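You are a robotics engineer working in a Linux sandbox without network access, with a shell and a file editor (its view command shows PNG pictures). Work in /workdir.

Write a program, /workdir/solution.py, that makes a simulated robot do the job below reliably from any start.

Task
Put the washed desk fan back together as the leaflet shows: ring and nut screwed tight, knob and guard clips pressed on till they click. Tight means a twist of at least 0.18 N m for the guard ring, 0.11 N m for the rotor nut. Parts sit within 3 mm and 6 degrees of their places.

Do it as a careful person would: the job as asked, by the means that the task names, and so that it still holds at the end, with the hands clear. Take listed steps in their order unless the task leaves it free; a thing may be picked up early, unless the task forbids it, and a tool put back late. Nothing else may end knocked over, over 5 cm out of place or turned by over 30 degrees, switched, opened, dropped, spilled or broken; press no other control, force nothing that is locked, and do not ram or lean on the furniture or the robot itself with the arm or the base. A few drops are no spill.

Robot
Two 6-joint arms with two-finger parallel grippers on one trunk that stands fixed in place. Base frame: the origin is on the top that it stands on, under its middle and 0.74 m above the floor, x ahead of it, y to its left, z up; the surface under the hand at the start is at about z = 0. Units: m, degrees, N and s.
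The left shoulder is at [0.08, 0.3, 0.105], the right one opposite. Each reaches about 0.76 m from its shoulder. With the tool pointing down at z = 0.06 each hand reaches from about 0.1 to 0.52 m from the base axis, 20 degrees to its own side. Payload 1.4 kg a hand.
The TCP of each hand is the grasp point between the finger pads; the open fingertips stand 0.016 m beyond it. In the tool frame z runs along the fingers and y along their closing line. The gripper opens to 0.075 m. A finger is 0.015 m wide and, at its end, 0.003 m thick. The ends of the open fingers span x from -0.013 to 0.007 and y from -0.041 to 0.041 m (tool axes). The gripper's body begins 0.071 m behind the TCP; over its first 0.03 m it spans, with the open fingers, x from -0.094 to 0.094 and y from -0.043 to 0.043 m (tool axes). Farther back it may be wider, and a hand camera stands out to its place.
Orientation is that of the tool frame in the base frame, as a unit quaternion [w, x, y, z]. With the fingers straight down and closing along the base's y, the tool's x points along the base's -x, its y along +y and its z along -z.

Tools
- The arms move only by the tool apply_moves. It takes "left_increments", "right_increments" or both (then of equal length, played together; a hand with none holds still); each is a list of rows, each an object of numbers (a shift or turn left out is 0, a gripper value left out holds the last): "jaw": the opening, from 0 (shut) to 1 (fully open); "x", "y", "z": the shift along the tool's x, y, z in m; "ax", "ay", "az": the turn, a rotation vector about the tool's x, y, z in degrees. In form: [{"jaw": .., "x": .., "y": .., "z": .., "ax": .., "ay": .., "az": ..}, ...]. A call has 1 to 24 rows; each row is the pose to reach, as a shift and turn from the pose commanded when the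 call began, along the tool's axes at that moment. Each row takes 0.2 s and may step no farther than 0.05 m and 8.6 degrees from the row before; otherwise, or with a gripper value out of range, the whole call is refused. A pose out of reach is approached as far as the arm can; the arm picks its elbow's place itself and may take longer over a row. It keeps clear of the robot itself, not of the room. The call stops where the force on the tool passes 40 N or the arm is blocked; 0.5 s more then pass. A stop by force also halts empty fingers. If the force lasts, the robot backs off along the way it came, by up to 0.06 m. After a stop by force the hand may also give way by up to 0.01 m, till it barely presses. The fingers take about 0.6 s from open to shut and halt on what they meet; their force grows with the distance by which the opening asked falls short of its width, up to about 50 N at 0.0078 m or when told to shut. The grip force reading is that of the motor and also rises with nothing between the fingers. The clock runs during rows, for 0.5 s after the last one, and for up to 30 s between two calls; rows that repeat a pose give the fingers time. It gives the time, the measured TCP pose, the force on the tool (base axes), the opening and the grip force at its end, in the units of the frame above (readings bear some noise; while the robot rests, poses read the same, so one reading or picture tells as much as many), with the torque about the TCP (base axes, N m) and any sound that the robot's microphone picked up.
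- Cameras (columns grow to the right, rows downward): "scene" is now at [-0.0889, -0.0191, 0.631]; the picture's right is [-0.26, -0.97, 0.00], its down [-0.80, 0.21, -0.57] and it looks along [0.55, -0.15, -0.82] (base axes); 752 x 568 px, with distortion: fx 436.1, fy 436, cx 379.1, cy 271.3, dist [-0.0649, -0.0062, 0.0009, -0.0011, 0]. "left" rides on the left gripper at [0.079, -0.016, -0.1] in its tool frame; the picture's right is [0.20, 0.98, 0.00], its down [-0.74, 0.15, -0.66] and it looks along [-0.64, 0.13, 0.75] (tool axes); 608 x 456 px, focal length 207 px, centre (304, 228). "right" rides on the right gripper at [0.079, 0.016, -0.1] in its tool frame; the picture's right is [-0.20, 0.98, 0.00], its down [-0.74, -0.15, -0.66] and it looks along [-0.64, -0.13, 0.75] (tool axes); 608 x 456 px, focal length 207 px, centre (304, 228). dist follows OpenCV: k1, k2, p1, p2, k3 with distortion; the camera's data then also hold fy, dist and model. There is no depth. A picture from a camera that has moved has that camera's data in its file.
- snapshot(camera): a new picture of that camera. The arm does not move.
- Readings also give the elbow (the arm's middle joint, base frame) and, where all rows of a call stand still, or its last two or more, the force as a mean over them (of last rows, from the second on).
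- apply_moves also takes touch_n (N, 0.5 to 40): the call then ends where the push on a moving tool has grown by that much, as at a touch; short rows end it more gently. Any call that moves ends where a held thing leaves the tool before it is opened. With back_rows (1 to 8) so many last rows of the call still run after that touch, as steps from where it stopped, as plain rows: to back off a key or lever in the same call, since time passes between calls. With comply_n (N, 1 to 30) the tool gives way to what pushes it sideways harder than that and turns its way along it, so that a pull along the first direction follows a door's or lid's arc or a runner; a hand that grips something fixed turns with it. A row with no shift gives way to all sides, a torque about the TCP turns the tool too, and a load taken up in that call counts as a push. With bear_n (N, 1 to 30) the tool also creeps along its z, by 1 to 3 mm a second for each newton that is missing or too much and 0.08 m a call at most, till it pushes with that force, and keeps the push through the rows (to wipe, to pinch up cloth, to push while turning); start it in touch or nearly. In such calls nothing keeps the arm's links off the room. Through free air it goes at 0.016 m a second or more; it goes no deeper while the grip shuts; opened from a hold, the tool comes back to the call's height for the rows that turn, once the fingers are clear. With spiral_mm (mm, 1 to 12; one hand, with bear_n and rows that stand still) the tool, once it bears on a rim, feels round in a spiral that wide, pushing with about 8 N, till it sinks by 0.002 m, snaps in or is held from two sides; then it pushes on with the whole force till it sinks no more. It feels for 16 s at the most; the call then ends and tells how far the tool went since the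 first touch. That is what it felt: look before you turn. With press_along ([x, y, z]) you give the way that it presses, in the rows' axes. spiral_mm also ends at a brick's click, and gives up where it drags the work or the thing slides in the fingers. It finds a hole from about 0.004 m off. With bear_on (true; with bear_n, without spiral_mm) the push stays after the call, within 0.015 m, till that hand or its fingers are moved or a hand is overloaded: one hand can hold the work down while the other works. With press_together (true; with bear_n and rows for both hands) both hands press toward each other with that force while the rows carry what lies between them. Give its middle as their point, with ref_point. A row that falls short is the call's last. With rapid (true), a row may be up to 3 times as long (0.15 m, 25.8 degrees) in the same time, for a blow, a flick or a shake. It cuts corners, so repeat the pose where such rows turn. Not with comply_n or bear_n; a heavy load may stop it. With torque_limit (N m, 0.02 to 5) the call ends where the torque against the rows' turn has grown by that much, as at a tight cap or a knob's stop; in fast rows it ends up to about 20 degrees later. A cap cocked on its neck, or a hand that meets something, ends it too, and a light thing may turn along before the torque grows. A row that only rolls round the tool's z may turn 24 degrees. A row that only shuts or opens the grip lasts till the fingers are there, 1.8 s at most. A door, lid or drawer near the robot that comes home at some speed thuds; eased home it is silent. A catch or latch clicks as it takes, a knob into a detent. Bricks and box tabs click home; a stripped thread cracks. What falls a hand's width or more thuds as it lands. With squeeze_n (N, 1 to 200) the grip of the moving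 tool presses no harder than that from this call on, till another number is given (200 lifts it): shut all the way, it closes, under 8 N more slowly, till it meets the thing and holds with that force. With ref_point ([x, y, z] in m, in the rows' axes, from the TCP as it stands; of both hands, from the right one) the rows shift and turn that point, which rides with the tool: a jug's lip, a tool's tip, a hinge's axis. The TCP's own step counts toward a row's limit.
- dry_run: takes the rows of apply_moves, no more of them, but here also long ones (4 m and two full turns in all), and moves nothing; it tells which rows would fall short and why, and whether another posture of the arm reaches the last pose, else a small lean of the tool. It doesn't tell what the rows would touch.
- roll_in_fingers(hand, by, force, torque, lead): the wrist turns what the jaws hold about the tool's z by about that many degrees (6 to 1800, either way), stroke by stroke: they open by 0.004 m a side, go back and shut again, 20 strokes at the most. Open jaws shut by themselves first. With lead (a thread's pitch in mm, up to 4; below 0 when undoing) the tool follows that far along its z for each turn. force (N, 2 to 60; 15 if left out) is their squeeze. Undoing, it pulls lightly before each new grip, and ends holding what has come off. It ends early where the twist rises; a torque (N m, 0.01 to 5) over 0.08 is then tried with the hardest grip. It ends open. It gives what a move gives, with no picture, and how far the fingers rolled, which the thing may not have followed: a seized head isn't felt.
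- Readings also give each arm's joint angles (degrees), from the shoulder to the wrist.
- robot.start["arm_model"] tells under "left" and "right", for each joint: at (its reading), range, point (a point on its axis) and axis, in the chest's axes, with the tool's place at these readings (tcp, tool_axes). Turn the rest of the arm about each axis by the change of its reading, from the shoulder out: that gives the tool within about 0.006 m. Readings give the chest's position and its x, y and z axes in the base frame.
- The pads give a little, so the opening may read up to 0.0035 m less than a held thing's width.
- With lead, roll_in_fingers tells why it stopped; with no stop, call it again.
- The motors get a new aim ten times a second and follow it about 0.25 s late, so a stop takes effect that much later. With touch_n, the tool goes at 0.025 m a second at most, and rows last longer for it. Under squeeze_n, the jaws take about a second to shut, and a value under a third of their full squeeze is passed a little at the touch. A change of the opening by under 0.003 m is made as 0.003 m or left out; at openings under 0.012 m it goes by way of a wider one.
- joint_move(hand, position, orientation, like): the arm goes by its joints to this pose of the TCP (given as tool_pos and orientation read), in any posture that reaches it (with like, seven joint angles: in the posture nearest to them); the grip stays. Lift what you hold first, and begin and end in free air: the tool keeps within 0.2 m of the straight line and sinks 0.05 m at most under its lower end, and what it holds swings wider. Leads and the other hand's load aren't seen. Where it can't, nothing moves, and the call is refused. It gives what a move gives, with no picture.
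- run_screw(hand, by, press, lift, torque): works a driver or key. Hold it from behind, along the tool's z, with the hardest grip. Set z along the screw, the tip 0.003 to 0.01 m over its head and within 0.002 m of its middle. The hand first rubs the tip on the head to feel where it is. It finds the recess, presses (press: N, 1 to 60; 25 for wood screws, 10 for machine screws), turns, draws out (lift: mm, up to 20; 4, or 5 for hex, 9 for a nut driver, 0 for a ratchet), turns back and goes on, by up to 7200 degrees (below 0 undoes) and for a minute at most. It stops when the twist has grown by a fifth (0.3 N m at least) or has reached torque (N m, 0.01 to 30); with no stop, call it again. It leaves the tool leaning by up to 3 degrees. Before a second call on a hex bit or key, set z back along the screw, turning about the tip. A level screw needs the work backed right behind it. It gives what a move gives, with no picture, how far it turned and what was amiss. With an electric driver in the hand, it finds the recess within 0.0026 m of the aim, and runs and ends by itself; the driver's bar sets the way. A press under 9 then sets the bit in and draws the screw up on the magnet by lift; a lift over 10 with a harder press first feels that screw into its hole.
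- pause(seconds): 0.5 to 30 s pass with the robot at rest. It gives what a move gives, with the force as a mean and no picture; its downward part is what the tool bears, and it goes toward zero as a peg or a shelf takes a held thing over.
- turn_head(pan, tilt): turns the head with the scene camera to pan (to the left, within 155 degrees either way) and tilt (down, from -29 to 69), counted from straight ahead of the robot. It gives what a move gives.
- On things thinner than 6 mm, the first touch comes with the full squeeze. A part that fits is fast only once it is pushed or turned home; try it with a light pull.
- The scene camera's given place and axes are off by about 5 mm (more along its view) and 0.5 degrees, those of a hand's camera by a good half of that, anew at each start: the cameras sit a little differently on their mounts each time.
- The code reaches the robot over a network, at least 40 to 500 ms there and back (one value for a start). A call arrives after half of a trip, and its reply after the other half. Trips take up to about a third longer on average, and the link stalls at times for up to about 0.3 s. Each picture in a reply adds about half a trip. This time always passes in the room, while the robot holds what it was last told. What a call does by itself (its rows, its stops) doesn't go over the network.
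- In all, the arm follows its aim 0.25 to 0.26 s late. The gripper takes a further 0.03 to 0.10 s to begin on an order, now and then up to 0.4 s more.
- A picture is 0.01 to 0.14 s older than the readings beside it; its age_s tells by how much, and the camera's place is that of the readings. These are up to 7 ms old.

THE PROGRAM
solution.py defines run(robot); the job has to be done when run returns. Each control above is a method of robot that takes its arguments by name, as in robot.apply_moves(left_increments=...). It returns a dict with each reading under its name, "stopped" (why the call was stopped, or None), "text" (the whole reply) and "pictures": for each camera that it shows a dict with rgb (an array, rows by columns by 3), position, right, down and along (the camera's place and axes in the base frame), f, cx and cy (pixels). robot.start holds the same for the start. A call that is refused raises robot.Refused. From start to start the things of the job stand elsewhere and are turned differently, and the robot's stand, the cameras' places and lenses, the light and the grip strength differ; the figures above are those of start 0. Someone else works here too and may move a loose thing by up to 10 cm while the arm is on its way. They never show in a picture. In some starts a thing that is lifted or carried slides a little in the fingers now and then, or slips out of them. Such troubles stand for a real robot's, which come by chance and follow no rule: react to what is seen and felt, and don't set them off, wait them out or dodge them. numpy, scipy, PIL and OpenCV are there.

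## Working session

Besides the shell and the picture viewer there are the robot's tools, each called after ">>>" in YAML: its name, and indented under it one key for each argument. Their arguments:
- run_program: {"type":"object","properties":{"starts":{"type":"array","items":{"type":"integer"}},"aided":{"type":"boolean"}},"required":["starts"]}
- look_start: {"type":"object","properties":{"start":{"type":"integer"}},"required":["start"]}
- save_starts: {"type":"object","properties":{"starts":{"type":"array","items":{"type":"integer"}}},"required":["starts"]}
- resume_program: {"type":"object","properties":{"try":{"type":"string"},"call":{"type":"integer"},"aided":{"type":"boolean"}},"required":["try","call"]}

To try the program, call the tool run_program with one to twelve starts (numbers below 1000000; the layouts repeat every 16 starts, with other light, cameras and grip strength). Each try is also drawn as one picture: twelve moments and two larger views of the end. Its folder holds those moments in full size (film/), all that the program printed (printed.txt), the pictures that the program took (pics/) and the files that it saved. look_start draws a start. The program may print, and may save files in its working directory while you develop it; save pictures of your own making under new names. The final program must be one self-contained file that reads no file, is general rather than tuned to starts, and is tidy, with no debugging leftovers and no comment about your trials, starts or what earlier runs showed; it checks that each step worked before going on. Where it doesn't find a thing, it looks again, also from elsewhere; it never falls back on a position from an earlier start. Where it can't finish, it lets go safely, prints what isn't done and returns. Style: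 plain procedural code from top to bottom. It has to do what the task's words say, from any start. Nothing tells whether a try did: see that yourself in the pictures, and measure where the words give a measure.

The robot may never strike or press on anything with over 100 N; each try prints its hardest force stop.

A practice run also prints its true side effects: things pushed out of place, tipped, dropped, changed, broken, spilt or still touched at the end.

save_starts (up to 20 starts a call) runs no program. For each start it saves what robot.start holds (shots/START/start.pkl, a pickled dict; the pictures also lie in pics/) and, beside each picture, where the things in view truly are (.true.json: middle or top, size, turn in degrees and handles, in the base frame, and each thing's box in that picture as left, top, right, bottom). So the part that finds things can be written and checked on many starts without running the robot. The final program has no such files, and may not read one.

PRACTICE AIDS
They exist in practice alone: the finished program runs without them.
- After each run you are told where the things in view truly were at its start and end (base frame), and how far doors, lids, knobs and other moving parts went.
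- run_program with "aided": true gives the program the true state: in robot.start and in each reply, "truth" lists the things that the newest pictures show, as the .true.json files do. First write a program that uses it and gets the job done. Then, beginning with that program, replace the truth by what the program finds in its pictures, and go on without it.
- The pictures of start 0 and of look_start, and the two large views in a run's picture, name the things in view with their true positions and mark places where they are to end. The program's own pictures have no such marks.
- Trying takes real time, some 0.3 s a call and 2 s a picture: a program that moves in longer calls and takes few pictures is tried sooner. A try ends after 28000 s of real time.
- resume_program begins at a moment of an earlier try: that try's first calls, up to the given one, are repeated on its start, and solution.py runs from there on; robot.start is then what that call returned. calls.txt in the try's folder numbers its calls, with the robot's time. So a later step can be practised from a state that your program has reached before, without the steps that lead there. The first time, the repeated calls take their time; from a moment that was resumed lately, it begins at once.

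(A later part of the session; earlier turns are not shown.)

```bash
cd /workdir && cat src/h_handling.py
```

```text
# -------------------------------------------------------------- close looks

def height_of(item):
    return item['shape']['posts'][:, 3].max()


def middle_of(item):
    return apply(item['pose'], UP * height_of(item) / 2)


def close_views(hand, point, distance):
    """Up to three views of a point from near by, from different sides."""
    views, side = [], bearing(hand, point)
    for turns in ((-0.8, -1.2, -0.5), (0.8, 1.2, 0.5), (0.,)):
        choices = [posture(hand, point, side + turn, 0.3, (0.2 * distance + aside, 0, distance + farther))
                   for farther in (0, 0.04) for turn in turns for aside in (-0.012, 0.03)]
        if travel(hand, next((q for q in choices if roomy(hand, q)), None)):
            views.append(look(hand))
    return views


def resting_poses(item):
    """How a small part may rest where it is: upright, on its head, or on its side in any direction."""
    half, radius = height_of(item) / 2, item['shape']['posts'][0, 2]
    x, y, _ = middle_of(item)
    turns = [(0, 0, half), (math.pi, 0, half)] + [(math.pi / 2, k * math.pi / 4, radius) for k in range(8)]
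    return [upright((x, y, floor_height((x, y)) + z), yaw) @ pose(rotation=rot([0, lean, 0])) @ pose(-half * UP)
            for lean, yaw, z in turns]


def hole_below(views, item):
    """Above zero where the ends that are seen agree with a dark hole in the part's underside, below where not."""
    evidence, radius = 0., item['shape']['posts'][0, 2] / MM
    for view in views:
        grey = view['rgb'].astype(np.float32).mean(2)
        for z, sign in ((0, -1), (height_of(item) / MM, 1)):
            sight = apply(inv(item['pose']), view['pose'][:3, 3])
            facing = sign * sight[2] / norm(sight)
            face = np.vstack([dots(share * radius, z, 12) for share in (0.1, 0.25, 0.4, 0.55, 0.7)])
            dark, light = np.percentile(sample(grey, project(view, apply(item['pose'], face))[None]), [10, 80])
            if facing > 0.3:
                evidence += sign * facing * (dark / light - 0.72)
    return evidence


def examine(hand, item):
    """Looks at a part from near by, to learn its exact pose and which way up it is."""
    large = item['shape']['folds'] > 0
    views = close_views(hand, apply(item['pose'], UP * 0.7 * height_of(item)), 0.12 if large else 0.085)
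    need(len(views) > 1, f"cannot look at the {item['kind']}")
    guesses = []
    for place in [item['pose']] if large else resting_poses(item):
        lean = 0.3 if item['kind'] == 'body' else 2.
        guess = dict(item, pose=place, doubt=np.array([5 * MM, 5 * MM, 2.5 * MM, lean * DEG, lean * DEG, (4 if large else 15) * DEG]))
        guess['frame'] = pose(middle_of(guess))
        fit(views, [search(views, guess, others_of(item))], others_of(item))
        evidence = 0. if large or item['kind'] == 'ring' else np.clip(hole_below(views, guess), -0.2, 0.2)
        afloat = max(0., abs(middle_of(guess)[2] - apply(place, UP * height_of(item) / 2)[2]) / MM - 3)
        guesses.append((guess['fits'] + evidence - 0.04 * afloat + 0.05 * (lean_of(place) < 0.5), -len(guesses), guess))
    best = max(guesses)[2]
    item.update(pose=best['pose'], fits=best['fits'])
    if item['fits'] < (0.3 if large else 0.45):
        NOW['mistaken'].append((item['kind'], item['pose'][:3, 3]))
        need(False, f"the {item['kind']} is not where it was seen")
    map_rims(views, item)


def seen_well(fan):
    """The guards look much the same when turned by a wire's spacing; their lugs tell."""
    return fan['fits'] > 0.25 and (fan['lugs'] > 0.5 or missing('rear guard'))


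def shifted_onto(view, item, others):
    """The view, shifted so that the thing lies on its edges."""
    seen = search([view], dict(item, doubt=np.array([4 * MM] * 3 + [0.1 * DEG] * 3)), others)
    return dict(view, pose=item['pose'] @ inv(seen['pose']) @ view['pose'])


def fit_fan(views, sways):
    """Refines the fan's pose by these views, or notes that it is not there. Returns the views, refined too."""
    fan, guesses = part('body'), []
    firm = [view for view, sway in zip(views, sways) if sway != LOOSE]
    for k, turn in enumerate((0, 0, -10, 10, -20, 20, -30)):
        doubt = np.array([6 * MM if k else 2 * MM] * 2 + [2 * MM, 0.3 * DEG, 0.3 * DEG, (3 if k else 1) * DEG])
        guess = dict(fan, pose=fan['pose'] @ upright((0, 0, 0), turn * DEG), doubt=doubt)
        fit(firm, [search(firm, guess, others_of(fan))], others_of(fan), spans=(3, 1.5), sways=[RIGID] * len(firm))
        moved = [shifted_onto(view, guess, others_of(fan)) if sway == LOOSE else view for view, sway in zip(views, sways)]
        refined = fit(moved, [guess], others_of(fan), spans=(2.2, 1.5, 1, 0.7), sways=sways)
        guesses.append((guess['fits'] + guess['lugs'] * (not missing('rear guard')) - 0.03 * k, k, guess, refined))
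        if seen_well(guess) and (guess['lugs'] > 0.6 or missing('rear guard')):
            break
    _, _, best, refined = max(guesses)
    fan.update(best if seen_well(best) else dict(fits=0.))
    return refined


def find_fan(views, sways=(RIGID, LOOSE, LOOSE)):
    views = fit_fan(views, sways)
    need(part('body')['fits'], 'the fan is not where it was')
    return views


def watch(hand, sights):
    """Brings this hand's camera to see these points, across the other camera's line of sight."""
    other, camera, point = other_hand(hand), ARM[hand]['camera'], sights.mean(0)
    solids = [(t['pose'], s) for t in others_of(ARM[other]['load']) for s in t['shape']['solids'] if s['radius'] > 0.02]
    solids += [(tool_now(other), s) for s in gripper_solids(finger_gap(other))]
    own = [(np.eye(4), s) for s in gripper_solids(finger_gap(hand))]
    (posts, worker), balls = surroundings(hand), hand_balls(hand, finger_gap(hand))
    room = posts, np.vstack([worker] + [worker - [0, 0, drop, 0] for drop in (0.03, 0.06)])
    first = math.atan2(*(point - apply(tool_now(other), ARM[other]['camera'][:3, 3]))[1::-1])
    draws = np.random.default_rng(0).uniform([-1.3, 0.1, 0.17, -0.8, 0.], [1.3, 0.9, 0.42, 0.8, 1.3], (2500, 5))
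    draws[:, 0] += bearing(hand, point)
    costs = 4 * draws[:, 2] - np.abs(np.sin(draws[:, 0] - first)) + 0.7 * np.abs(draws[:, 1] - 0.35) + 0.15 * np.abs(draws[:, 3])
    found = []
    for cost, (azimuth, elevation, distance, aside, tilt) in zip(np.sort(costs), draws[np.argsort(costs)]):
        eye = point - distance * rot(UP * azimuth) @ [math.cos(elevation), 0, -math.sin(elevation)]
        axes = hand_axes(azimuth + aside, tilt)
        tool = pose(eye - axes @ camera[:3, 3], axes)
        local = apply(inv(tool @ camera), point)
        if (np.any(np.abs(local[:2]) > local[2] * np.array([1., 0.75]))
                or not unhidden(camera[:3, 3], apply(inv(tool), point + 0.02 * BALL[::3]), own, np.zeros(9)).all()
                or clearance(np.c_[apply(tool, balls[:, :3]), balls[:, 3]], *room) < 0.025):
            continue
        q = motor_angles(hand, tool)
        if margin(hand, q) > 3 * DEG and clearance(arm_balls(hand, q, balls), *room) > 0.025:
            found.append((cost - 2 * unhidden(eye, sights, solids, np.zeros(len(sights))).mean(), len(found), q))
        if len(found) == 60:
            break
    return any(travel(hand, q) for _, _, q in sorted(found)[:5])


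# ------------------------------------------------------------------- grips

PINCH = np.array([0, 0, 0.010])    # the middle of the fingertips' pads, in the tool frame
GRIPS = {    # how far from the axis the part is taken, how low the fingertips go, its width there, the opening for it
    'body': (0, 110, 26, 50), 'knob': (0, 3.5, 26, 38), 'rear guard': (87.7, 35, 6.5, 24), 'ring': (0, 2.5, 43.4, 56),
    'rotor': (0, 21.5, 36, 52), 'nut': (0, 3.5, 28, 41), 'front guard': (0, 35.5, 44, 62), 'clip': (0, 4, 14.2, 26)}
HEADINGS = np.arange(0, 360, 10)


def opening_for(item):
    return GRIPS[item['kind']][3] * MM


def pinch_at(point, lowest, heading, tilt):
    """The tool's pose with the pads over this point and the fingertips' lower corners this high above it."""
    axes = hand_axes(heading, tilt)
    return pose(point + UP * (lowest + 6 * MM * (math.cos(tilt) + abs(math.sin(tilt)))) - axes @ PINCH, axes)


def grip_on(kind, heading, tilt):
    """The tool's pose in the part's frame. An off-centre grip closes along the radius."""
    radius, lowest = np.array(GRIPS[kind][:2]) * MM
    return pinch_at(radius * hand_axes(heading, tilt)[:, 1], lowest, heading, tilt)


def room_at(hand, item, place):
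    """The surroundings for handling the part at this place, without what it stands on and what goes into it."""
    posts, others = surroundings(hand, [item])
    within = np.linalg.norm(posts[:, :2] - place[:2, 3], axis=1) + posts[:, 2] < GRIPS[item['kind']][2] * MM / 2 + MM
    return posts[~within & (posts[:, 3] > place[2, 3] + 4.5 * MM)], others


def ease(hand, item, tool, lift, room, force=0.):
    """How easily the hand works at this pose and above it, pushing down with the force: 1 at best; below zero, not at all."""
    aside = abs(wrap(heading_of(tool) - bearing(hand, tool[:3, 3])))
    low = motor_angles(hand, tool) if aside < 105 * DEG else None
    high = motor_angles(hand, raised(tool, lift), low) if margin(hand, low) > 2 * DEG else None
    if margin(hand, high) < 2 * DEG or force and margin(hand, low - force * jacobian(hand, low)[2] / STIFF) < 1.5 * DEG:
        return -1.
    free = min(clearance(arm_balls(hand, q, hand_balls(hand, opening_for(item))), *room, floor=-1.) for q in (low, high))
    return min(free / 0.012, margin(hand, low) / (10 * DEG), margin(hand, high) / (6 * DEG), 1.) * (1 - 0.07 * aside)


def off_rims(hand, item, tool):
    """Shifts a grip a little if that keeps the closing fingers off a tray's rim. Returns how well, 1 at best, and the pose."""
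    balls = np.vstack([hand_balls(hand, opening) for opening in np.linspace(GRIPS[item['kind']][2] * MM, opening_for(item), 3)])
    balls = np.c_[apply(tool, balls[:, :3]), balls[:, 3]]
    balls = balls[balls[:, 2] - balls[:, 3] < RIM + 4 * MM]
    ahead, options = np.cross(tool[:3, 1], UP), []
    for along, up in [(along, up) for up in (0, 2.5, 4.5) for along in (0, 2.5, -2.5)]:
        shift = (along * ahead + up * UP) * MM
        room = (post_room(balls + [*shift, 0], FLOOR['rims']) - balls[:, 3]).min(initial=1.)
        options.append((min(1., (room + 1.5 * MM) / (4.5 * MM)) * (1 - 0.06 * abs(along) - 0.17 * up), -len(options), shift))
        if options[0][0] >= 1:
            break
    merit, _, shift = max(options)
    return merit, pose(shift) @ tool


def pick_ease(hand, item, tool, room):
    """How easily the part is picked up with the tool about here, and the grip for that."""
    merit = ease(hand, item, tool, 0.04, room)
    free, tool = off_rims(hand, item, tool) if merit > 0 else (merit, tool)
    return min(merit, free), inv(item['pose']) @ tool


def choose(hand, item, goals, lift, force=0.):
    """The easiest way to take the part to one of the goals: its merit, the grip, and the goal, turned as need be."""
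    kind, period = item['kind'], 360 // (item['shape']['folds'] or len(HEADINGS))
    headings = HEADINGS[np.abs(wrap(HEADINGS, 90)) <= 20] if GRIPS[kind][0] else HEADINGS
    rooms = [room_at(hand, item, place) for place in [item['pose'], *goals]]
    best = -1., None, None
    for tilt in sorted(range(-24, 45, 4), key=lambda t: abs(t - 15)):
        if best[0] > 0.95 - 0.004 * abs(tilt - 15):
            break
        tools = [grip_on(kind, a * DEG, tilt * DEG) for a in headings]
        picks, grips = zip(*[pick_ease(hand, item, item['pose'] @ tool, rooms[0]) for tool in tools])
        picks = np.array(picks)
        for goal, room in zip(goals, rooms[1:]) if picks.max() > 0 else ():
            puts = np.array([ease(hand, item, goal @ tool, lift, room, force) for tool in tools])
            merits = np.where((headings[:, None] - headings) % period == 0,
                              0.8 * np.minimum(picks[:, None], puts) + 0.1 * (picks[:, None] + puts), -1.)
            i, k = np.unravel_index(merits.argmax(), merits.shape)
            merit = merits[i, k] * (1.1 - 0.4 * reach(hand, goal[:3, 3]) - 0.004 * abs(tilt - 15))
            if min(picks[i], puts[k]) > 0 and merit > best[0]:
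                best = merit, grips[i], goal @ upright((0, 0, 0), (headings[k] - headings[i]) * DEG)
    return best


# ---------------------------------------------------------------- handling

def holds(hand, item):
    width = GRIPS[item['kind']][2]
    return 0.8 * width - 2 < finger_gap(hand) / MM < width + 0.8


def carried(hand):
    """The part in this hand, with its pose brought up to date."""
    item = ARM[hand]['load']
    need(holds(hand, item), f"the {item['kind']} has left the fingers")
    item['pose'] = tool_now(hand) @ item['grip']
    return item


def rise(hand, height):
    for share in (1., 0.7, 0.4):
        if line(hand, raised(tool_now(hand), share * height)) is not None:
            return glide(hand, raised(tool_now(hand), share * height), learn=False)


def take(hand, item, grip):
    """Looks once more from just above the part, then shuts the fingers on it."""
    kind = item['kind']
    set_jaw(hand, opening_for(item))
    need(travel(hand, motor_angles(hand, raised(item['pose'] @ grip, 0.035))), f'no way to the {kind}')
    seen = item['fits']
    item['doubt'] = np.array([2 * MM, 2 * MM, 0.5 * MM, 0.3 * DEG, 0.3 * DEG, 1 * DEG])
    fit([look(hand)], [item], others_of(item))
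    need(item['fits'] > 0.45 * seen, f'the {kind} has been moved')
    tool = item['pose'] @ grip
    need(glide(hand, raised(tool, 0.003)), f'no way down to the {kind}')
    settle(hand, tool, PINCH, 0.8 * MM, 0.8 * MM, tries=5)
    set_jaw(hand, 0.)
    need(holds(hand, item), f'missed the {kind}')
    item.update(home=item['pose'], grip=inv(tool_now(hand)) @ item['pose'])
    if not GRIPS[kind][0]:
        axis = item['grip'][:3, 2]
        item['grip'][:3, :3] = rot(np.cross(axis, axis * [1, 0, 1])) @ item['grip'][:3, :3]
    item['grip'][1, 3] -= apply(item['grip'] @ grip, PINCH)[1] if GRIPS[kind][0] else apply(item['grip'], UP * height_of(item) / 2)[1]
    ARM[hand]['load'] = item


def held(hand, far, across, turn):
    """A copy of the held part, with its doubt along and across its camera's line of sight, and about the closing line.
    What is held by its hub may also have spun."""
    item, tool = ARM[hand]['load'], tool_now(hand)
    by_rim = GRIPS[item['kind']][0] > 0
    sight = (PINCH if by_rim else apply(inv(tool), middle_of(item))) - ARM[hand]['camera'][:3, 3]
    wobble = (2.5 if by_rim else 0.5) * DEG
    return dict(item, frame=tool @ pose(PINCH, rot([0, math.atan2(sight[0], sight[2]), 0])),
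                doubt=np.array([across, 0.4 * MM, far, wobble, turn, wobble]), spin=1.6 * turn * (item['kind'] == 'rotor'))


def note_grip(hand, seen):
    item = ARM[hand]['load']
    item.update(fits=seen['fits'], last=seen['last'])
    need(item['fits'] > 0.25, f"cannot make out the {item['kind']} in the fingers")
    item.update(pose=seen['pose'], grip=inv(tool_now(hand)) @ seen['pose'])


def see_load(hand, view):
    """Finds how the part sits in the fingers, searching more widely where it has slid. The hand's own camera can
    hardly tell how far off the part is, so that stays as it was."""
    item, guesses = carried(hand), []
    for k, wide in enumerate((1., 1., 2.5)):
        guess = held(hand, 0.3 * MM, 2 * MM * wide, 2.5 * DEG * wide)
        if k:
            search([view], guess, others_of(item))
        fit([view], [guess], others_of(item), spans=(4, 3, 2.2, 1.5, 1, 0.7), sways=[RIGID])
        guesses.append((guess['fits'] - 0.05 * k, k, guess))
        if guess['fits'] > 0.65 - 0.08 * k:
            break
    note_grip(hand, max(guesses)[2])


def pick_up(hand, item, grip):
    take(hand, item, grip)
    need(rise(hand, 0.04), f"cannot lift the {item['kind']}")
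    see_load(hand, look(hand))


def let_go(hand):
    item = carried(hand)
    drive(hand, [ARM[hand]['q']] * 2)
    set_jaw(hand, opening_for(item))
    ARM[hand]['load'] = None
    rise(hand, 0.06)


def underside(item, place):
    return min(apply(place, s['points'])[:, 2].min() for s in item['shape']['solids'])


def grounded(item, grip, tool):
    """The tool's pose straight above or below this one at which the part, or else the fingertips, meet the table."""
    lowest = min(underside(item, tool @ grip), apply(tool, [(-0.007, 0, 0.016), (0.007, 0, 0.016)])[:, 2].min())
    return raised(tool, floor_height((tool @ grip)[:3, 3]) - lowest)


def put_down(hand, tools):
    """Sets the load on the table, with the tool straight above or below the first of these poses that it can reach."""
    item = ARM[hand]['load']
    for tool in tools:
        tool = grounded(carried(hand), item['grip'], tool)
        if travel(hand, motor_angles(hand, raised(tool, 0.03))) and glide(hand, raised(tool, 0.006)):
            settle(hand, raised(tool, 0.004), PINCH, 2 * MM, 1 * MM, 2 * DEG, tries=3)
            dip(hand, PINCH, 0.004)
            return let_go(hand)
    need(False, f"no way to put the {item['kind']} down")


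def free_places(item):
    """Points on wood or tray where there is room for the part and the fingers, the roomiest first."""
    points, radius = GRID[::7, ::7].reshape(-1, 3), np.linalg.norm(item['shape']['edges'][:, 0, :2], axis=1).max()
    posts = np.vstack([posts_of(others_of(item)), FLOOR['heaps']])
    room = (np.linalg.norm(points[:, None, :2] - posts[:, :2], axis=2) - posts[:, 2]).min(1) - radius
    flat = np.maximum(depth_in('wood', points), depth_in('tray', points)) - radius
    inner = (points[:, 0] > 0.15) & (points[:, 0] < FLOOR['back'] - 0.06) & (np.abs(points[:, 1]) < min(FLOOR['side'].values()) - 0.14)
    merit = np.minimum(room - 0.03, 2 * flat - 0.04) * inner
    return [p + UP * floor_height(p) for p in points[np.argsort(-merit)[:(merit > 0).sum()]]]


def spare_spots(hand, item, grip, tilt):
    """Poses of the tool, at this tilt, in which a part so held can be set down and taken up again."""
    room, found = surroundings(hand, [item]), []
    for place in [p for p in free_places(item) if 0.2 < reach(hand, p) < 0.38][:40]:
        for aside in (0.7, -0.7, 0):
            axes = hand_axes(bearing(hand, place) + aside, tilt)
            tool = grounded(item, grip, pose(place - axes @ grip[:3, 3], axes))
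            if len(found) < 6 and ease(hand, item, tool, 0.03, room) > 0.25:
                found.append(tool)
    return found


def turn_over(hand, item):
    """Tips a small part that lies on its side or head toward upright. Where it lies awkwardly, it is first laid elsewhere."""
    axis, middle = item['pose'][:3, 2], middle_of(item)
    floor = np.append(middle[:2], underside(item, item['pose']))
    along = math.atan2(axis[1], axis[0])
    tips = [(-31, 44), (-28, 44), (-26, 42), (-20, 42), (-26, 36)][2 * (axis[2] > -0.7):]
    if axis[2] > -0.7:
        headings = [along + side + off for off in (0, 0.25, -0.25) for side in (0, math.pi)]
        moves = [(h, *tip[::-1 if k % 2 else 1]) for k, h in enumerate(headings) for tip in tips]
    else:
        headings = bearing(hand, floor) + np.array([0.7, -0.7, 0, 1.4, -1.4])
        moves = [(h, *tip[::way]) for tip in tips for h in headings for way in (-1, 1)]
    room = surroundings(hand, [item])
    for heading, first, second in moves + [(h, tilt, tilt) for h in headings for tilt in (10, 25, -5, -20, 38)]:
        tool = pinch_at(floor, max(2 * MM, middle[2] - floor[2] - 8 * MM), heading, first * DEG)
        merit, grip = pick_ease(hand, item, tool, room)
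        spots = spare_spots(hand, item, inv(grip), second * DEG) if merit > 0.15 else []
        if spots:
            pick_up(hand, item, grip)
            put_down(hand, spots)
            return
    need(False, f"cannot turn the {item['kind']} over")


def hand_across(hand, item, plan, least):
    """Moves a part to where the plan for it has more than this merit for one of the hands, if there is such a place."""
    places = sorted(free_places(item), key=lambda p: max(reach(h, p) for h in HANDS))
    places = places[:40:5] + [p for p in places if 0.22 < reach(hand, p) < 0.3][:12:4]
    for place in places:
        moved = dict(item, pose=upright(place))
        merit, grip, moved['pose'] = choose(hand, item, [moved['pose']], 0.03)
        if merit > 0.15:
            home, item['pose'] = item['pose'], moved['pose']
            better = any(plan(h)[0] > least for h in HANDS)
            item['pose'] = home
            if better:
                pick_up(hand, item, grip)
                put_down(hand, [moved['pose'] @ inv(item['grip'])])
                return True
    return False


def fetch(kind, goals, lift, force):
    """Picks up a part of this kind so that it can go to one of the goals. Returns the hand and that goal."""
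    loose = [t for t in WORLD if t['kind'] == kind]
    need(loose, f'no {kind} is found')
    item = min(loose, key=lambda t: min(reach(h, t['pose'][:3, 3]) for h in HANDS) - 0.5 * t['merit'])
    plan = lambda hand: (*choose(hand, item, goals, lift, force), hand)
    for _ in range(7):
        near = min(HANDS, key=lambda h: reach(h, item['pose'][:3, 3]))
        need(park(other_hand(near)), 'the other arm is in the way')
        examine(near, item)
        if lean_of(item['pose']) > 0.5:
            turn_over(near, item)
            continue
        merit, grip, goal, hand = best = plan(near)
        if merit < 0.3 and park(near):
            merit, grip, goal, hand = max(best, plan(other_hand(near)), key=lambda p: p[0])
        if merit >= 0.3 or not hand_across(near, item, plan, max(0.05, merit + 0.2)):
            need(merit > 0.03, f'cannot get a good grip on the {kind}')
            pick_up(hand, item, grip)
            return hand, goal
    need(False, f'cannot get the {kind} to stand where it can be taken')
```

```bash
cd /workdir && cat src/i_assembly.py
```

```text
# ---------------------------------------------------------------- assembly

SEATS = {    # above the table: where the part ends, where it rests when just put on, the tops of what it passes over
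    'knob': (22, 22, [32]), 'rear guard': (105, 105, [168, 121, 108.7]), 'ring': (109, 115, [168, 121]),
    'rotor': (126, 126, [168]), 'nut': (156, 164, [167.3]), 'front guard': (153, 153, [167]), 'clip': (157, 157, [167])}
SNAPS = ('knob', 'clip')
PITCHES = {'ring': 3 * MM, 'nut': 1.25 * MM}
TIGHT = 0.5      # the twist that is read when a thread is surely tight: up to half of it is the joints' friction
BEARING = 14.    # the push on the fan while a thread is tightened
TAPS = np.array([(-0.6, 0), (-2, 0), (1, 0), (-0.6, 1.6), (-0.6, -1.6), (-3.2, 0), (2.2, 0), (-0.6, 3), (-0.6, -3)]) * MM


def work_spot(fan):
    """A pose of the body on bare wood, clear of the loose parts and within easy reach of both hands."""
    posts = posts_of(others_of(fan))[1:]
    outline, best = at_height(base_outline(0)[::4], 0), (math.inf, fan['pose'])
    spots = [upright((x, y, 0), yaw_of(fan['pose']) + turn * DEG)
             for x in np.arange(0.22, 0.33, 0.01) for y in np.arange(-0.2, 0.2, 0.01) for turn in range(-90, 91, 10)]
    for spot in [fan['pose']] + spots:
        base = apply(spot, outline)
        beside = (np.linalg.norm(base[:, None, :2] - posts[:, :2], axis=2) - posts[:, 2]).min(initial=1.)
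        under = (np.linalg.norm(spot[:2, 3] - posts[:, :2], axis=1) - posts[:, 2]).min(initial=1.)
        cost = (max(reach(hand, spot[:3, 3]) for hand in HANDS) + 0.8 * max(0., 0.26 - spot[0, 3])
                + 20 * max(0., 0.014 - depth_in('wood', base).min()) + 5 * max(0., 0.035 - beside) + 1.5 * max(0., 0.16 - under)
                + 5 * max(0., 0.1 - np.linalg.norm(base[:, :2], axis=1).min())
                + 0.025 * abs(wrap(yaw_of(spot) - yaw_of(fan['pose']))) + 0.02 * (spot is not fan['pose']))
        best = min(best, (cost, spot), key=lambda pair: pair[0])
    return best[1]


def place_body(kind):
    """Carries the body by its collar, just above the table, to where both hands reach all of the fan."""
    fan = part(kind)
    need(fan is not None, 'the body is not found')
    hand = min(HANDS, key=lambda h: reach(h, fan['pose'][:3, 3]))
    examine(hand, fan)
    fan['pose'] = upright(fan['pose'][:3, 3] * [1, 1, 0], yaw_of(fan['pose']))
    spot = work_spot(fan)
    if spot is fan['pose']:
        return
    merit, grip, _ = choose(hand, fan, [spot], 0.035)
    need(merit > 0, 'the body is out of reach')
    take(hand, fan, grip)
    weight = np.array([0, 0, 8., 0, 0, 0])
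    for goal, stride in ((raised(tool_now(hand), 0.032), 0.008), (raised(spot @ grip, 0.032), 0.012), (raised(spot @ grip, -0.002), 0.005)):
        corners = line(hand, goal)
        need(corners is not None, 'no way for the body')
        path = paced(hand, corners, stride)
        shares = np.minimum(1, np.linspace(3, 0, len(path))) if stride == 0.005 else np.ones(len(path))
        need(drive(hand, path, [share * weight for share in shares]), 'the body met something')
        carried(hand)
    let_go(hand)
    fan['pose'] = upright(fan['pose'][:3, 3] * [1, 1, 0], yaw_of(fan['pose']))
    examine(hand, fan)


def seats_for(kind):
    """The free places for this kind of part, in the body's frame."""
    height = SEATS[kind][0] * MM
    turn = upright((0, 0, 0), sum(yaw_of(t['seat']) for t in FITTED if t['kind'] == 'rear guard'))
    if kind == 'clip':
        seats = [turn @ pose((*pin * MM, height)) for pin in PINS]
        return [s for s in seats if all(norm(s[:3, 3] - t['seat'][:3, 3]) > 0.02 for t in FITTED)]
    return [pose((*KNOB_PIN * MM, height))] if kind == 'knob' else [turn @ pose(UP * height)]


def at_level(place, height):
    return raised(place, height - place[2, 3])


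def measure(hand, eyes):
    """The held part's pose in the body's frame. The second camera tells how far the part is from the first one."""
    fan, (own, side) = part('body'), [look(eye) for eye in eyes]
    see_load(hand, own)
    item, guesses = ARM[hand]['load'], []
    own, side = find_fan([own, side])
    fan['doubt'] = np.array([MM, MM, MM, 0.2 * DEG, 0.2 * DEG, 0.4 * DEG])
    for offset in (0, 2.5, -2.5, 5, -5):
        guess, beside = held(hand, 1 * MM, 0.7 * MM, 1.5 * DEG), dict(fan)
        guess['pose'] = pose(offset * MM * guess['frame'][:3, 2]) @ guess['pose']
        fit([own, side], [guess, beside], others_of(item, fan), spans=(2.2, 1.5, 1, 0.7), sways=[RIGID, STEADY])
        guesses.append((guess['fits'] + guess['last'] - 0.03 * abs(offset), -len(guesses), guess, beside))
        if guess['last'] > 0.7:
            break
    _, _, guess, beside = max(guesses)
    note_grip(hand, guess)
    fan['pose'] = beside['pose']
    return inv(fan['pose']) @ item['pose']


def tool_for(hand, place):
    """The tool's pose that has the held part at this place in the body's frame; a round part keeps its turn."""
    item, goal = carried(hand), part('body')['pose'] @ place
    step = gap(item['pose'], goal)
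    if not item['shape']['folds']:
        step[3:] = np.cross(item['pose'][:3, 2], goal[:3, 2])
    return nudged(item['pose'], step) @ inv(item['grip'])


def line_up(hand, eyes, place, across):
    """Brings the held part, by sight, to where a dip of 5 mm takes it to this place in the body's frame."""
    item = ARM[hand]['load']
    turn = (0.6 if 'guard' in item['kind'] else 1.5) * DEG
    for count in range(5):
        now, origin = measure(hand, eyes), item['grip'][:3, 3]
        above = now[2, 3] - place[2, 3]
        miss = (part('body')['pose'] @ now)[:3, 3] + above * dip_way(hand, origin)[0] - (part('body')['pose'] @ place)[:3, 3]
        tool = tool_for(hand, place)
        askew = norm(gap(tool_now(hand), tool)[3:])
        if 1.5 * MM < above < 8 * MM and norm(miss[:2]) < across * (1 + 0.3 * count) and askew < turn + 1.2 * DEG:
            break
        if above > 0.012 or norm(miss[:2]) > 0.008:
            need(glide(hand, raised(tool, 0.007)), f"cannot bring the {item['kind']} over its place")
        settle(hand, tool, origin, 0.6 * across, 2 * MM, turn, hover=0.005, tries=4)


def downward(hand, point, force):
    """The force and the torque at the TCP for a push down on this point. High up and off the fan's axis it slants
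    inward, so that it passes through the base and does not tip the fan."""
    way = 12.5 * point[2] * (part('body')['pose'][:3, 3] - point) * [1, 1, 0] - UP
    return force * np.concatenate([way, np.cross(point - tool_now(hand)[:3, 3], way)])


def press(hand, point, first, last):
    """Pushes down on what the fingers hold, with a force that goes from the first value to the last."""
    return drive(hand, [ARM[hand]['q']] * 3, [downward(hand, point, force) for force in ((first + last) / 2, last, last)])


def insert(hand, seat):
    """Takes the held part over its place and down, with the other hand's camera watching from the side."""
    item, fan = carried(hand), part('body')
    kind = item['kind']
    rest, gates = SEATS[kind][1] * MM, np.array(SEATS[kind][2]) * MM
    over = fan['pose'] @ at_level(seat, gates[0] + 0.016)
    need(travel(hand, motor_angles(hand, over @ inv(item['grip']))), f'no way over the place of the {kind}')
    carried(hand)
    radius = min(GRIPS[kind][2] / 2, 14) if kind != 'front guard' else 90
    sights = apply(fan['pose'] @ at_level(seat, gates[-1]), np.vstack([dots(radius, 0, 4), dots(radius, 18, 6)]))
    eyes = [hand, other_hand(hand) if watch(other_hand(hand), sights) else 'scene']
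    for gate in gates[:-1]:
        line_up(hand, eyes, at_level(seat, gate), 2.5 * MM if gate == gates[0] else 1 * MM)
    for tap in TAPS:
        aside = rot(UP * (heading_of(tool_now(hand)) - yaw_of(fan['pose'])))[:, :2] @ (tap * (kind != 'rear guard' or 0.4))
        line_up(hand, eyes, pose(aside) @ at_level(seat, gates[-1]), 0.8 * MM)
        hover = ARM[hand]['q']
        above = carried(hand)['pose'][2, 3] - fan['pose'][2, 3] - gates[-1]
        dip(hand, item['grip'][:3, 3], above + (0.005 if kind in SNAPS else 0.008))
        now = measure(hand, eyes)
        if (now[2, 3] > gates[-1] - 2 * MM or kind == 'nut') and norm((now - seat)[:2, 3]) < 2 * MM:
            press(hand, middle_of(item), 3, 8)
            now = measure(hand, eyes)
        if now[2, 3] < gates[-1] - 2 * MM:
            break
        drive(hand, paced(hand, [ARM[hand]['q'], hover], 0.005))
    need(now[2, 3] < gates[-1] - 2 * MM, f'the {kind} does not go on')
    if now[2, 3] > rest + 2.5 * MM and kind not in SNAPS:
        glide(hand, tool_for(hand, at_level(seat, rest - 0.002)), 0.006, learn=False)
    return eyes


def clicked():
    return any(sound in NOW['heard'] for sound in ('snap', 'click'))


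def press_home(hand):
    """Presses harder and harder till the part clicks."""
    force = 3
    while force < 34 and not clicked() and press(hand, middle_of(carried(hand)), force, force + 3):
        force += 3
    press(hand, middle_of(carried(hand)), force if clicked() else 0, 0)
    need(clicked(), f"the {carried(hand)['kind']} does not click")


def is_on(item):
    """Whether a part has got onto its pin, shaft or collar."""
    if item is not NOW['stray']:
        return False
    now = inv(part('body')['pose']) @ item['pose']
    return now[2, 3] < (SEATS[item['kind']][2][-1] - 2) * MM and norm((now - item['seat'])[:2, 3]) < 0.008


def sits(views, item):
    """Tells whether a part is seen level on its seat, and notes how it is turned."""
    fan, seen = part('body'), dict(item, doubt=np.array([0.7 * MM, 0.7 * MM, 2.5 * MM, 1.5 * DEG, 1.5 * DEG, 2 * DEG]))
    views = find_fan(views)
    seen['pose'] = fan['pose'] @ item['seat']
    fit(views, [seen], others_of(item), sways=[RIGID] * len(views))
    now = inv(fan['pose']) @ seen['pose']
    if (seen['fits'] < 0.25 or seen['lugs'] < 0.4 and 'guard' in item['kind']
            or abs((now - item['seat'])[2, 3]) > 3 * MM or lean_of(now) > 4 * DEG):
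        return False
    item['seat'] = upright(item['seat'][:3, 3], yaw_of(now if item['kind'] in ('rear guard', 'rotor') else item['seat']))
    return True


def widest_stroke(hand, item):
    """The merit of the best stroke with which this hand can turn the part, its angle, its first heading and the tool's tilt."""
    place = part('body')['pose'] @ item['seat']
    room, strokes = room_at(hand, item, place), [(-9., 0., 0., 0.)]
    for tilt in np.radians(range(8, 41, 4)):
        count = 0
        for heading in bearing(hand, place[:3, 3]) + np.radians(range(-65, 66, 5)):
            easy = ease(hand, item, pose(place[:3, 3]) @ grip_on(item['kind'], heading, tilt), 0.045, room, BEARING) > 0.3
            count = count + 1 if easy else 0
            if count > 4:
                strokes.append(((count - 1) * 5 * DEG - 2 * tilt, (count - 1) * 5 * DEG, heading, tilt))
    return max(strokes)


def swing(hand, tools, **options):
    """Takes the tool through these poses, which lie close together."""
    corners = [ARM[hand]['q']]
    for tool in tools:
        corners.append(motor_angles(hand, tool, corners[-1]))
        need(margin(hand, corners[-1]) > 0, 'the turn is out of reach')
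    return drive(hand, paced(hand, corners, 0.03), **options)


def twist(hand):
    """The torque against a clockwise turn, with the joints' friction in it."""
    return NOW['reply'][hand + '_wrist_torque'][2]


def tighten(hand, tools):
    """Creeps through these poses till the twist stays high enough. It bears down, so that the fan does not turn along."""
    point, last, tight = apply(tool_now(hand), PINCH), 0., False
    press(hand, point, 0, BEARING)
    for tool in tools:
        q = motor_angles(hand, tool, ARM[hand]['q'])
        if tight or margin(hand, q) < 0 or not drive(hand, [q] * 2, [downward(hand, point, BEARING)] * 2):
            break
        now = twist(hand)
        last, tight = now, now > TIGHT and last > 0.7 * TIGHT
    press(hand, point, BEARING, 0)
    return tight


def screw(kind):
    """Screws a part down clockwise, stroke by stroke: briskly at first, and slowly where the seat is near."""
    fan, item = part('body'), next(t for t in FITTED if t['kind'] == kind)
    seat, rest = np.array(SEATS[kind][:2]) * MM
    whole = 2 * math.pi * math.ceil((rest - seat) / PITCHES[kind] - 0.5)
    need(all([park(hand) for hand in HANDS]), 'an arm is in the way')
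    (_, stroke, first, tilt), hand = max((widest_stroke(hand, item), hand) for hand in HANDS)
    need(stroke > 0, f'no room to turn the {kind}')

    def grip(heading, turned):
        height = rest - (rest - seat) * min(1., turned / whole) + MM
        return pose(apply(fan['pose'], UP * height)) @ grip_on(kind, heading, tilt)

    def arc(start, end, rate, step=8 * DEG):
        headings = np.linspace(start, end, 2 + int(abs(end - start) / step))[1:]
        return [grip(h, item['turned'] + rate * (start - h)) for h in headings]

    set_jaw(hand, opening_for(item))
    need(travel(hand, motor_angles(hand, raised(grip(first - stroke / 2, item['turned']), 0.045))), f'no way to the {kind}')
    find_fan([look(hand)])
    need(glide(hand, raised(grip(first - stroke / 2, item['turned']), 0.002)), f'no way down to the {kind}')
    tight, resisted = False, False
    while not tight and item['turned'] < 1.5 * whole + math.pi:
        to_go = whole - item['turned'] - 10 * DEG
        slowly = resisted or -120 * DEG < to_go < 6 * DEG
        span = min(stroke, 45 * DEG if slowly else to_go if to_go > 0 else math.pi)
        start, here = first - (stroke - span) / 2, first + wrap(heading_of(tool_now(hand)) - first)
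        need(swing(hand, arc(here, start, 0), learn=True), f'the fingers caught on the {kind}')
        settle(hand, grip(start, item['turned']), PINCH, 1 * MM, 1 * MM, 2 * DEG, tries=2)
        set_jaw(hand, 0.)
        need(holds(hand, item), f'missed the {kind}')
        before = heading_of(tool_now(hand))
        if slowly:
            tight, resisted = tighten(hand, arc(start, start - span, 1, 2.5 * DEG)), False
        else:
            resisted = not swing(hand, arc(start, start - span, 1), torque_limit=0.25) or twist(hand) > 0.3
            drive(hand, [ARM[hand]['q']] * 2)
        item['turned'] += wrap(before - heading_of(tool_now(hand)))
        set_jaw(hand, opening_for(item))
    rise(hand, 0.06)
    need(tight, f'the {kind} does not get tight')
    item['seat'] = at_level(item['seat'], seat)
    need(sits([look(hand)], item), f'the {kind} is not down on its seat')
    del item['turned']
    fan['shape'] = fan_shape()


def find_stray(item):
    """Tells whether a part that was on its way onto the fan now rests on or by its seat. Returns the views of that."""
    fan, (_, rest, gates) = part('body'), SEATS[item['kind']]
    place = apply(fan['pose'] @ item['seat'], UP * height_of(item))
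    hand = min(HANDS, key=lambda h: reach(h, place))
    views, guesses = close_views(hand, place, 0.11), []
    need(len(views) > 1, 'cannot look at the fan')
    views = find_fan(views, [STEADY] * 3)
    for height in (rest, *gates[-2:]):
        guess = dict(item, pose=fan['pose'] @ at_level(item['seat'], height * MM), doubt=np.array([3 * MM] * 3 + [4 * DEG] * 3))
        guess['frame'] = pose(middle_of(guess))
        fit(views, [search(views, guess, WORLD)], WORLD)
        guesses.append((guess['fits'] + guess['lugs'], -len(guesses), guess))
    item.update({key: max(guesses)[2][key] for key in ('pose', 'fits', 'lugs')})
    return views if item['fits'] > 0.45 or item['fits'] > 0.3 and item['lugs'] > 0.4 else None


def take_again(item, lift, force):
    """Takes hold of a part that rests by its seat, and lifts it clear unless it only has to be pressed. Returns the hand."""
    fan, kind, home = part('body'), item['kind'], item['home']
    WORLD.append(item)
    need(all([park(hand) for hand in HANDS]), 'an arm is in the way')
    plans = [(*choose(hand, item, [fan['pose'] @ item['seat']], lift, force), hand) for hand in HANDS]
    merit, grip, goal, hand = max(plans, key=lambda plan: plan[0])
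    need(merit > 0, f'cannot get at the {kind}')
    take(hand, item, grip)
    item.update(seat=inv(fan['pose']) @ goal, home=home)
    if kind not in SNAPS or not is_on(item):
        need(rise(hand, fan['pose'][2, 3] + (SEATS[kind][2][0] + 16) * MM - item['pose'][2, 3]), f'cannot lift the {kind}')
    return hand


def put_on(hand):
    """Puts the held part on its seat, presses it till it clicks or looks whether it sits, and lets go."""
    item = carried(hand)
    eyes = [] if is_on(item) else insert(hand, item['seat'])
    if item['kind'] in SNAPS:
        press_home(hand)
    let_go(hand)
    need(item['kind'] in SNAPS or sits([look(eye) for eye in eyes], item), f"the {item['kind']} does not sit right")


def mount(kind):
    """Fetches a part and puts it on the fan. One that was left by its seat is taken from there."""
    fan, item = part('body'), NOW['stray']
    need(fan is not None, 'the fan is not found')
    fan['pose'] = upright(fan['pose'][:3, 3] * [1, 1, 0], yaw_of(fan['pose']))
    seat, rest, gates = SEATS[kind]
    lift, force = (gates[0] - seat + 20) * MM, 24 if kind in SNAPS else 8
    views = find_stray(item) if item else None
    if not views:
        NOW.update(stray=None, heard='')
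        hand, goal = fetch(kind, [fan['pose'] @ s for s in seats_for(kind)], lift, force)
        item = NOW['stray'] = carried(hand)
        item['seat'] = at_level(inv(fan['pose']) @ goal, rest * MM)
        put_on(hand)
    elif not (is_on(item) and (clicked() or kind not in SNAPS) and sits(views, item)):
        put_on(take_again(item, lift, force))
    if kind in PITCHES:
        item['turned'] = 0.
    WORLD[:], NOW['stray'] = others_of(item), None
    FITTED.append(item)
    fan['shape'] = fan_shape()
```

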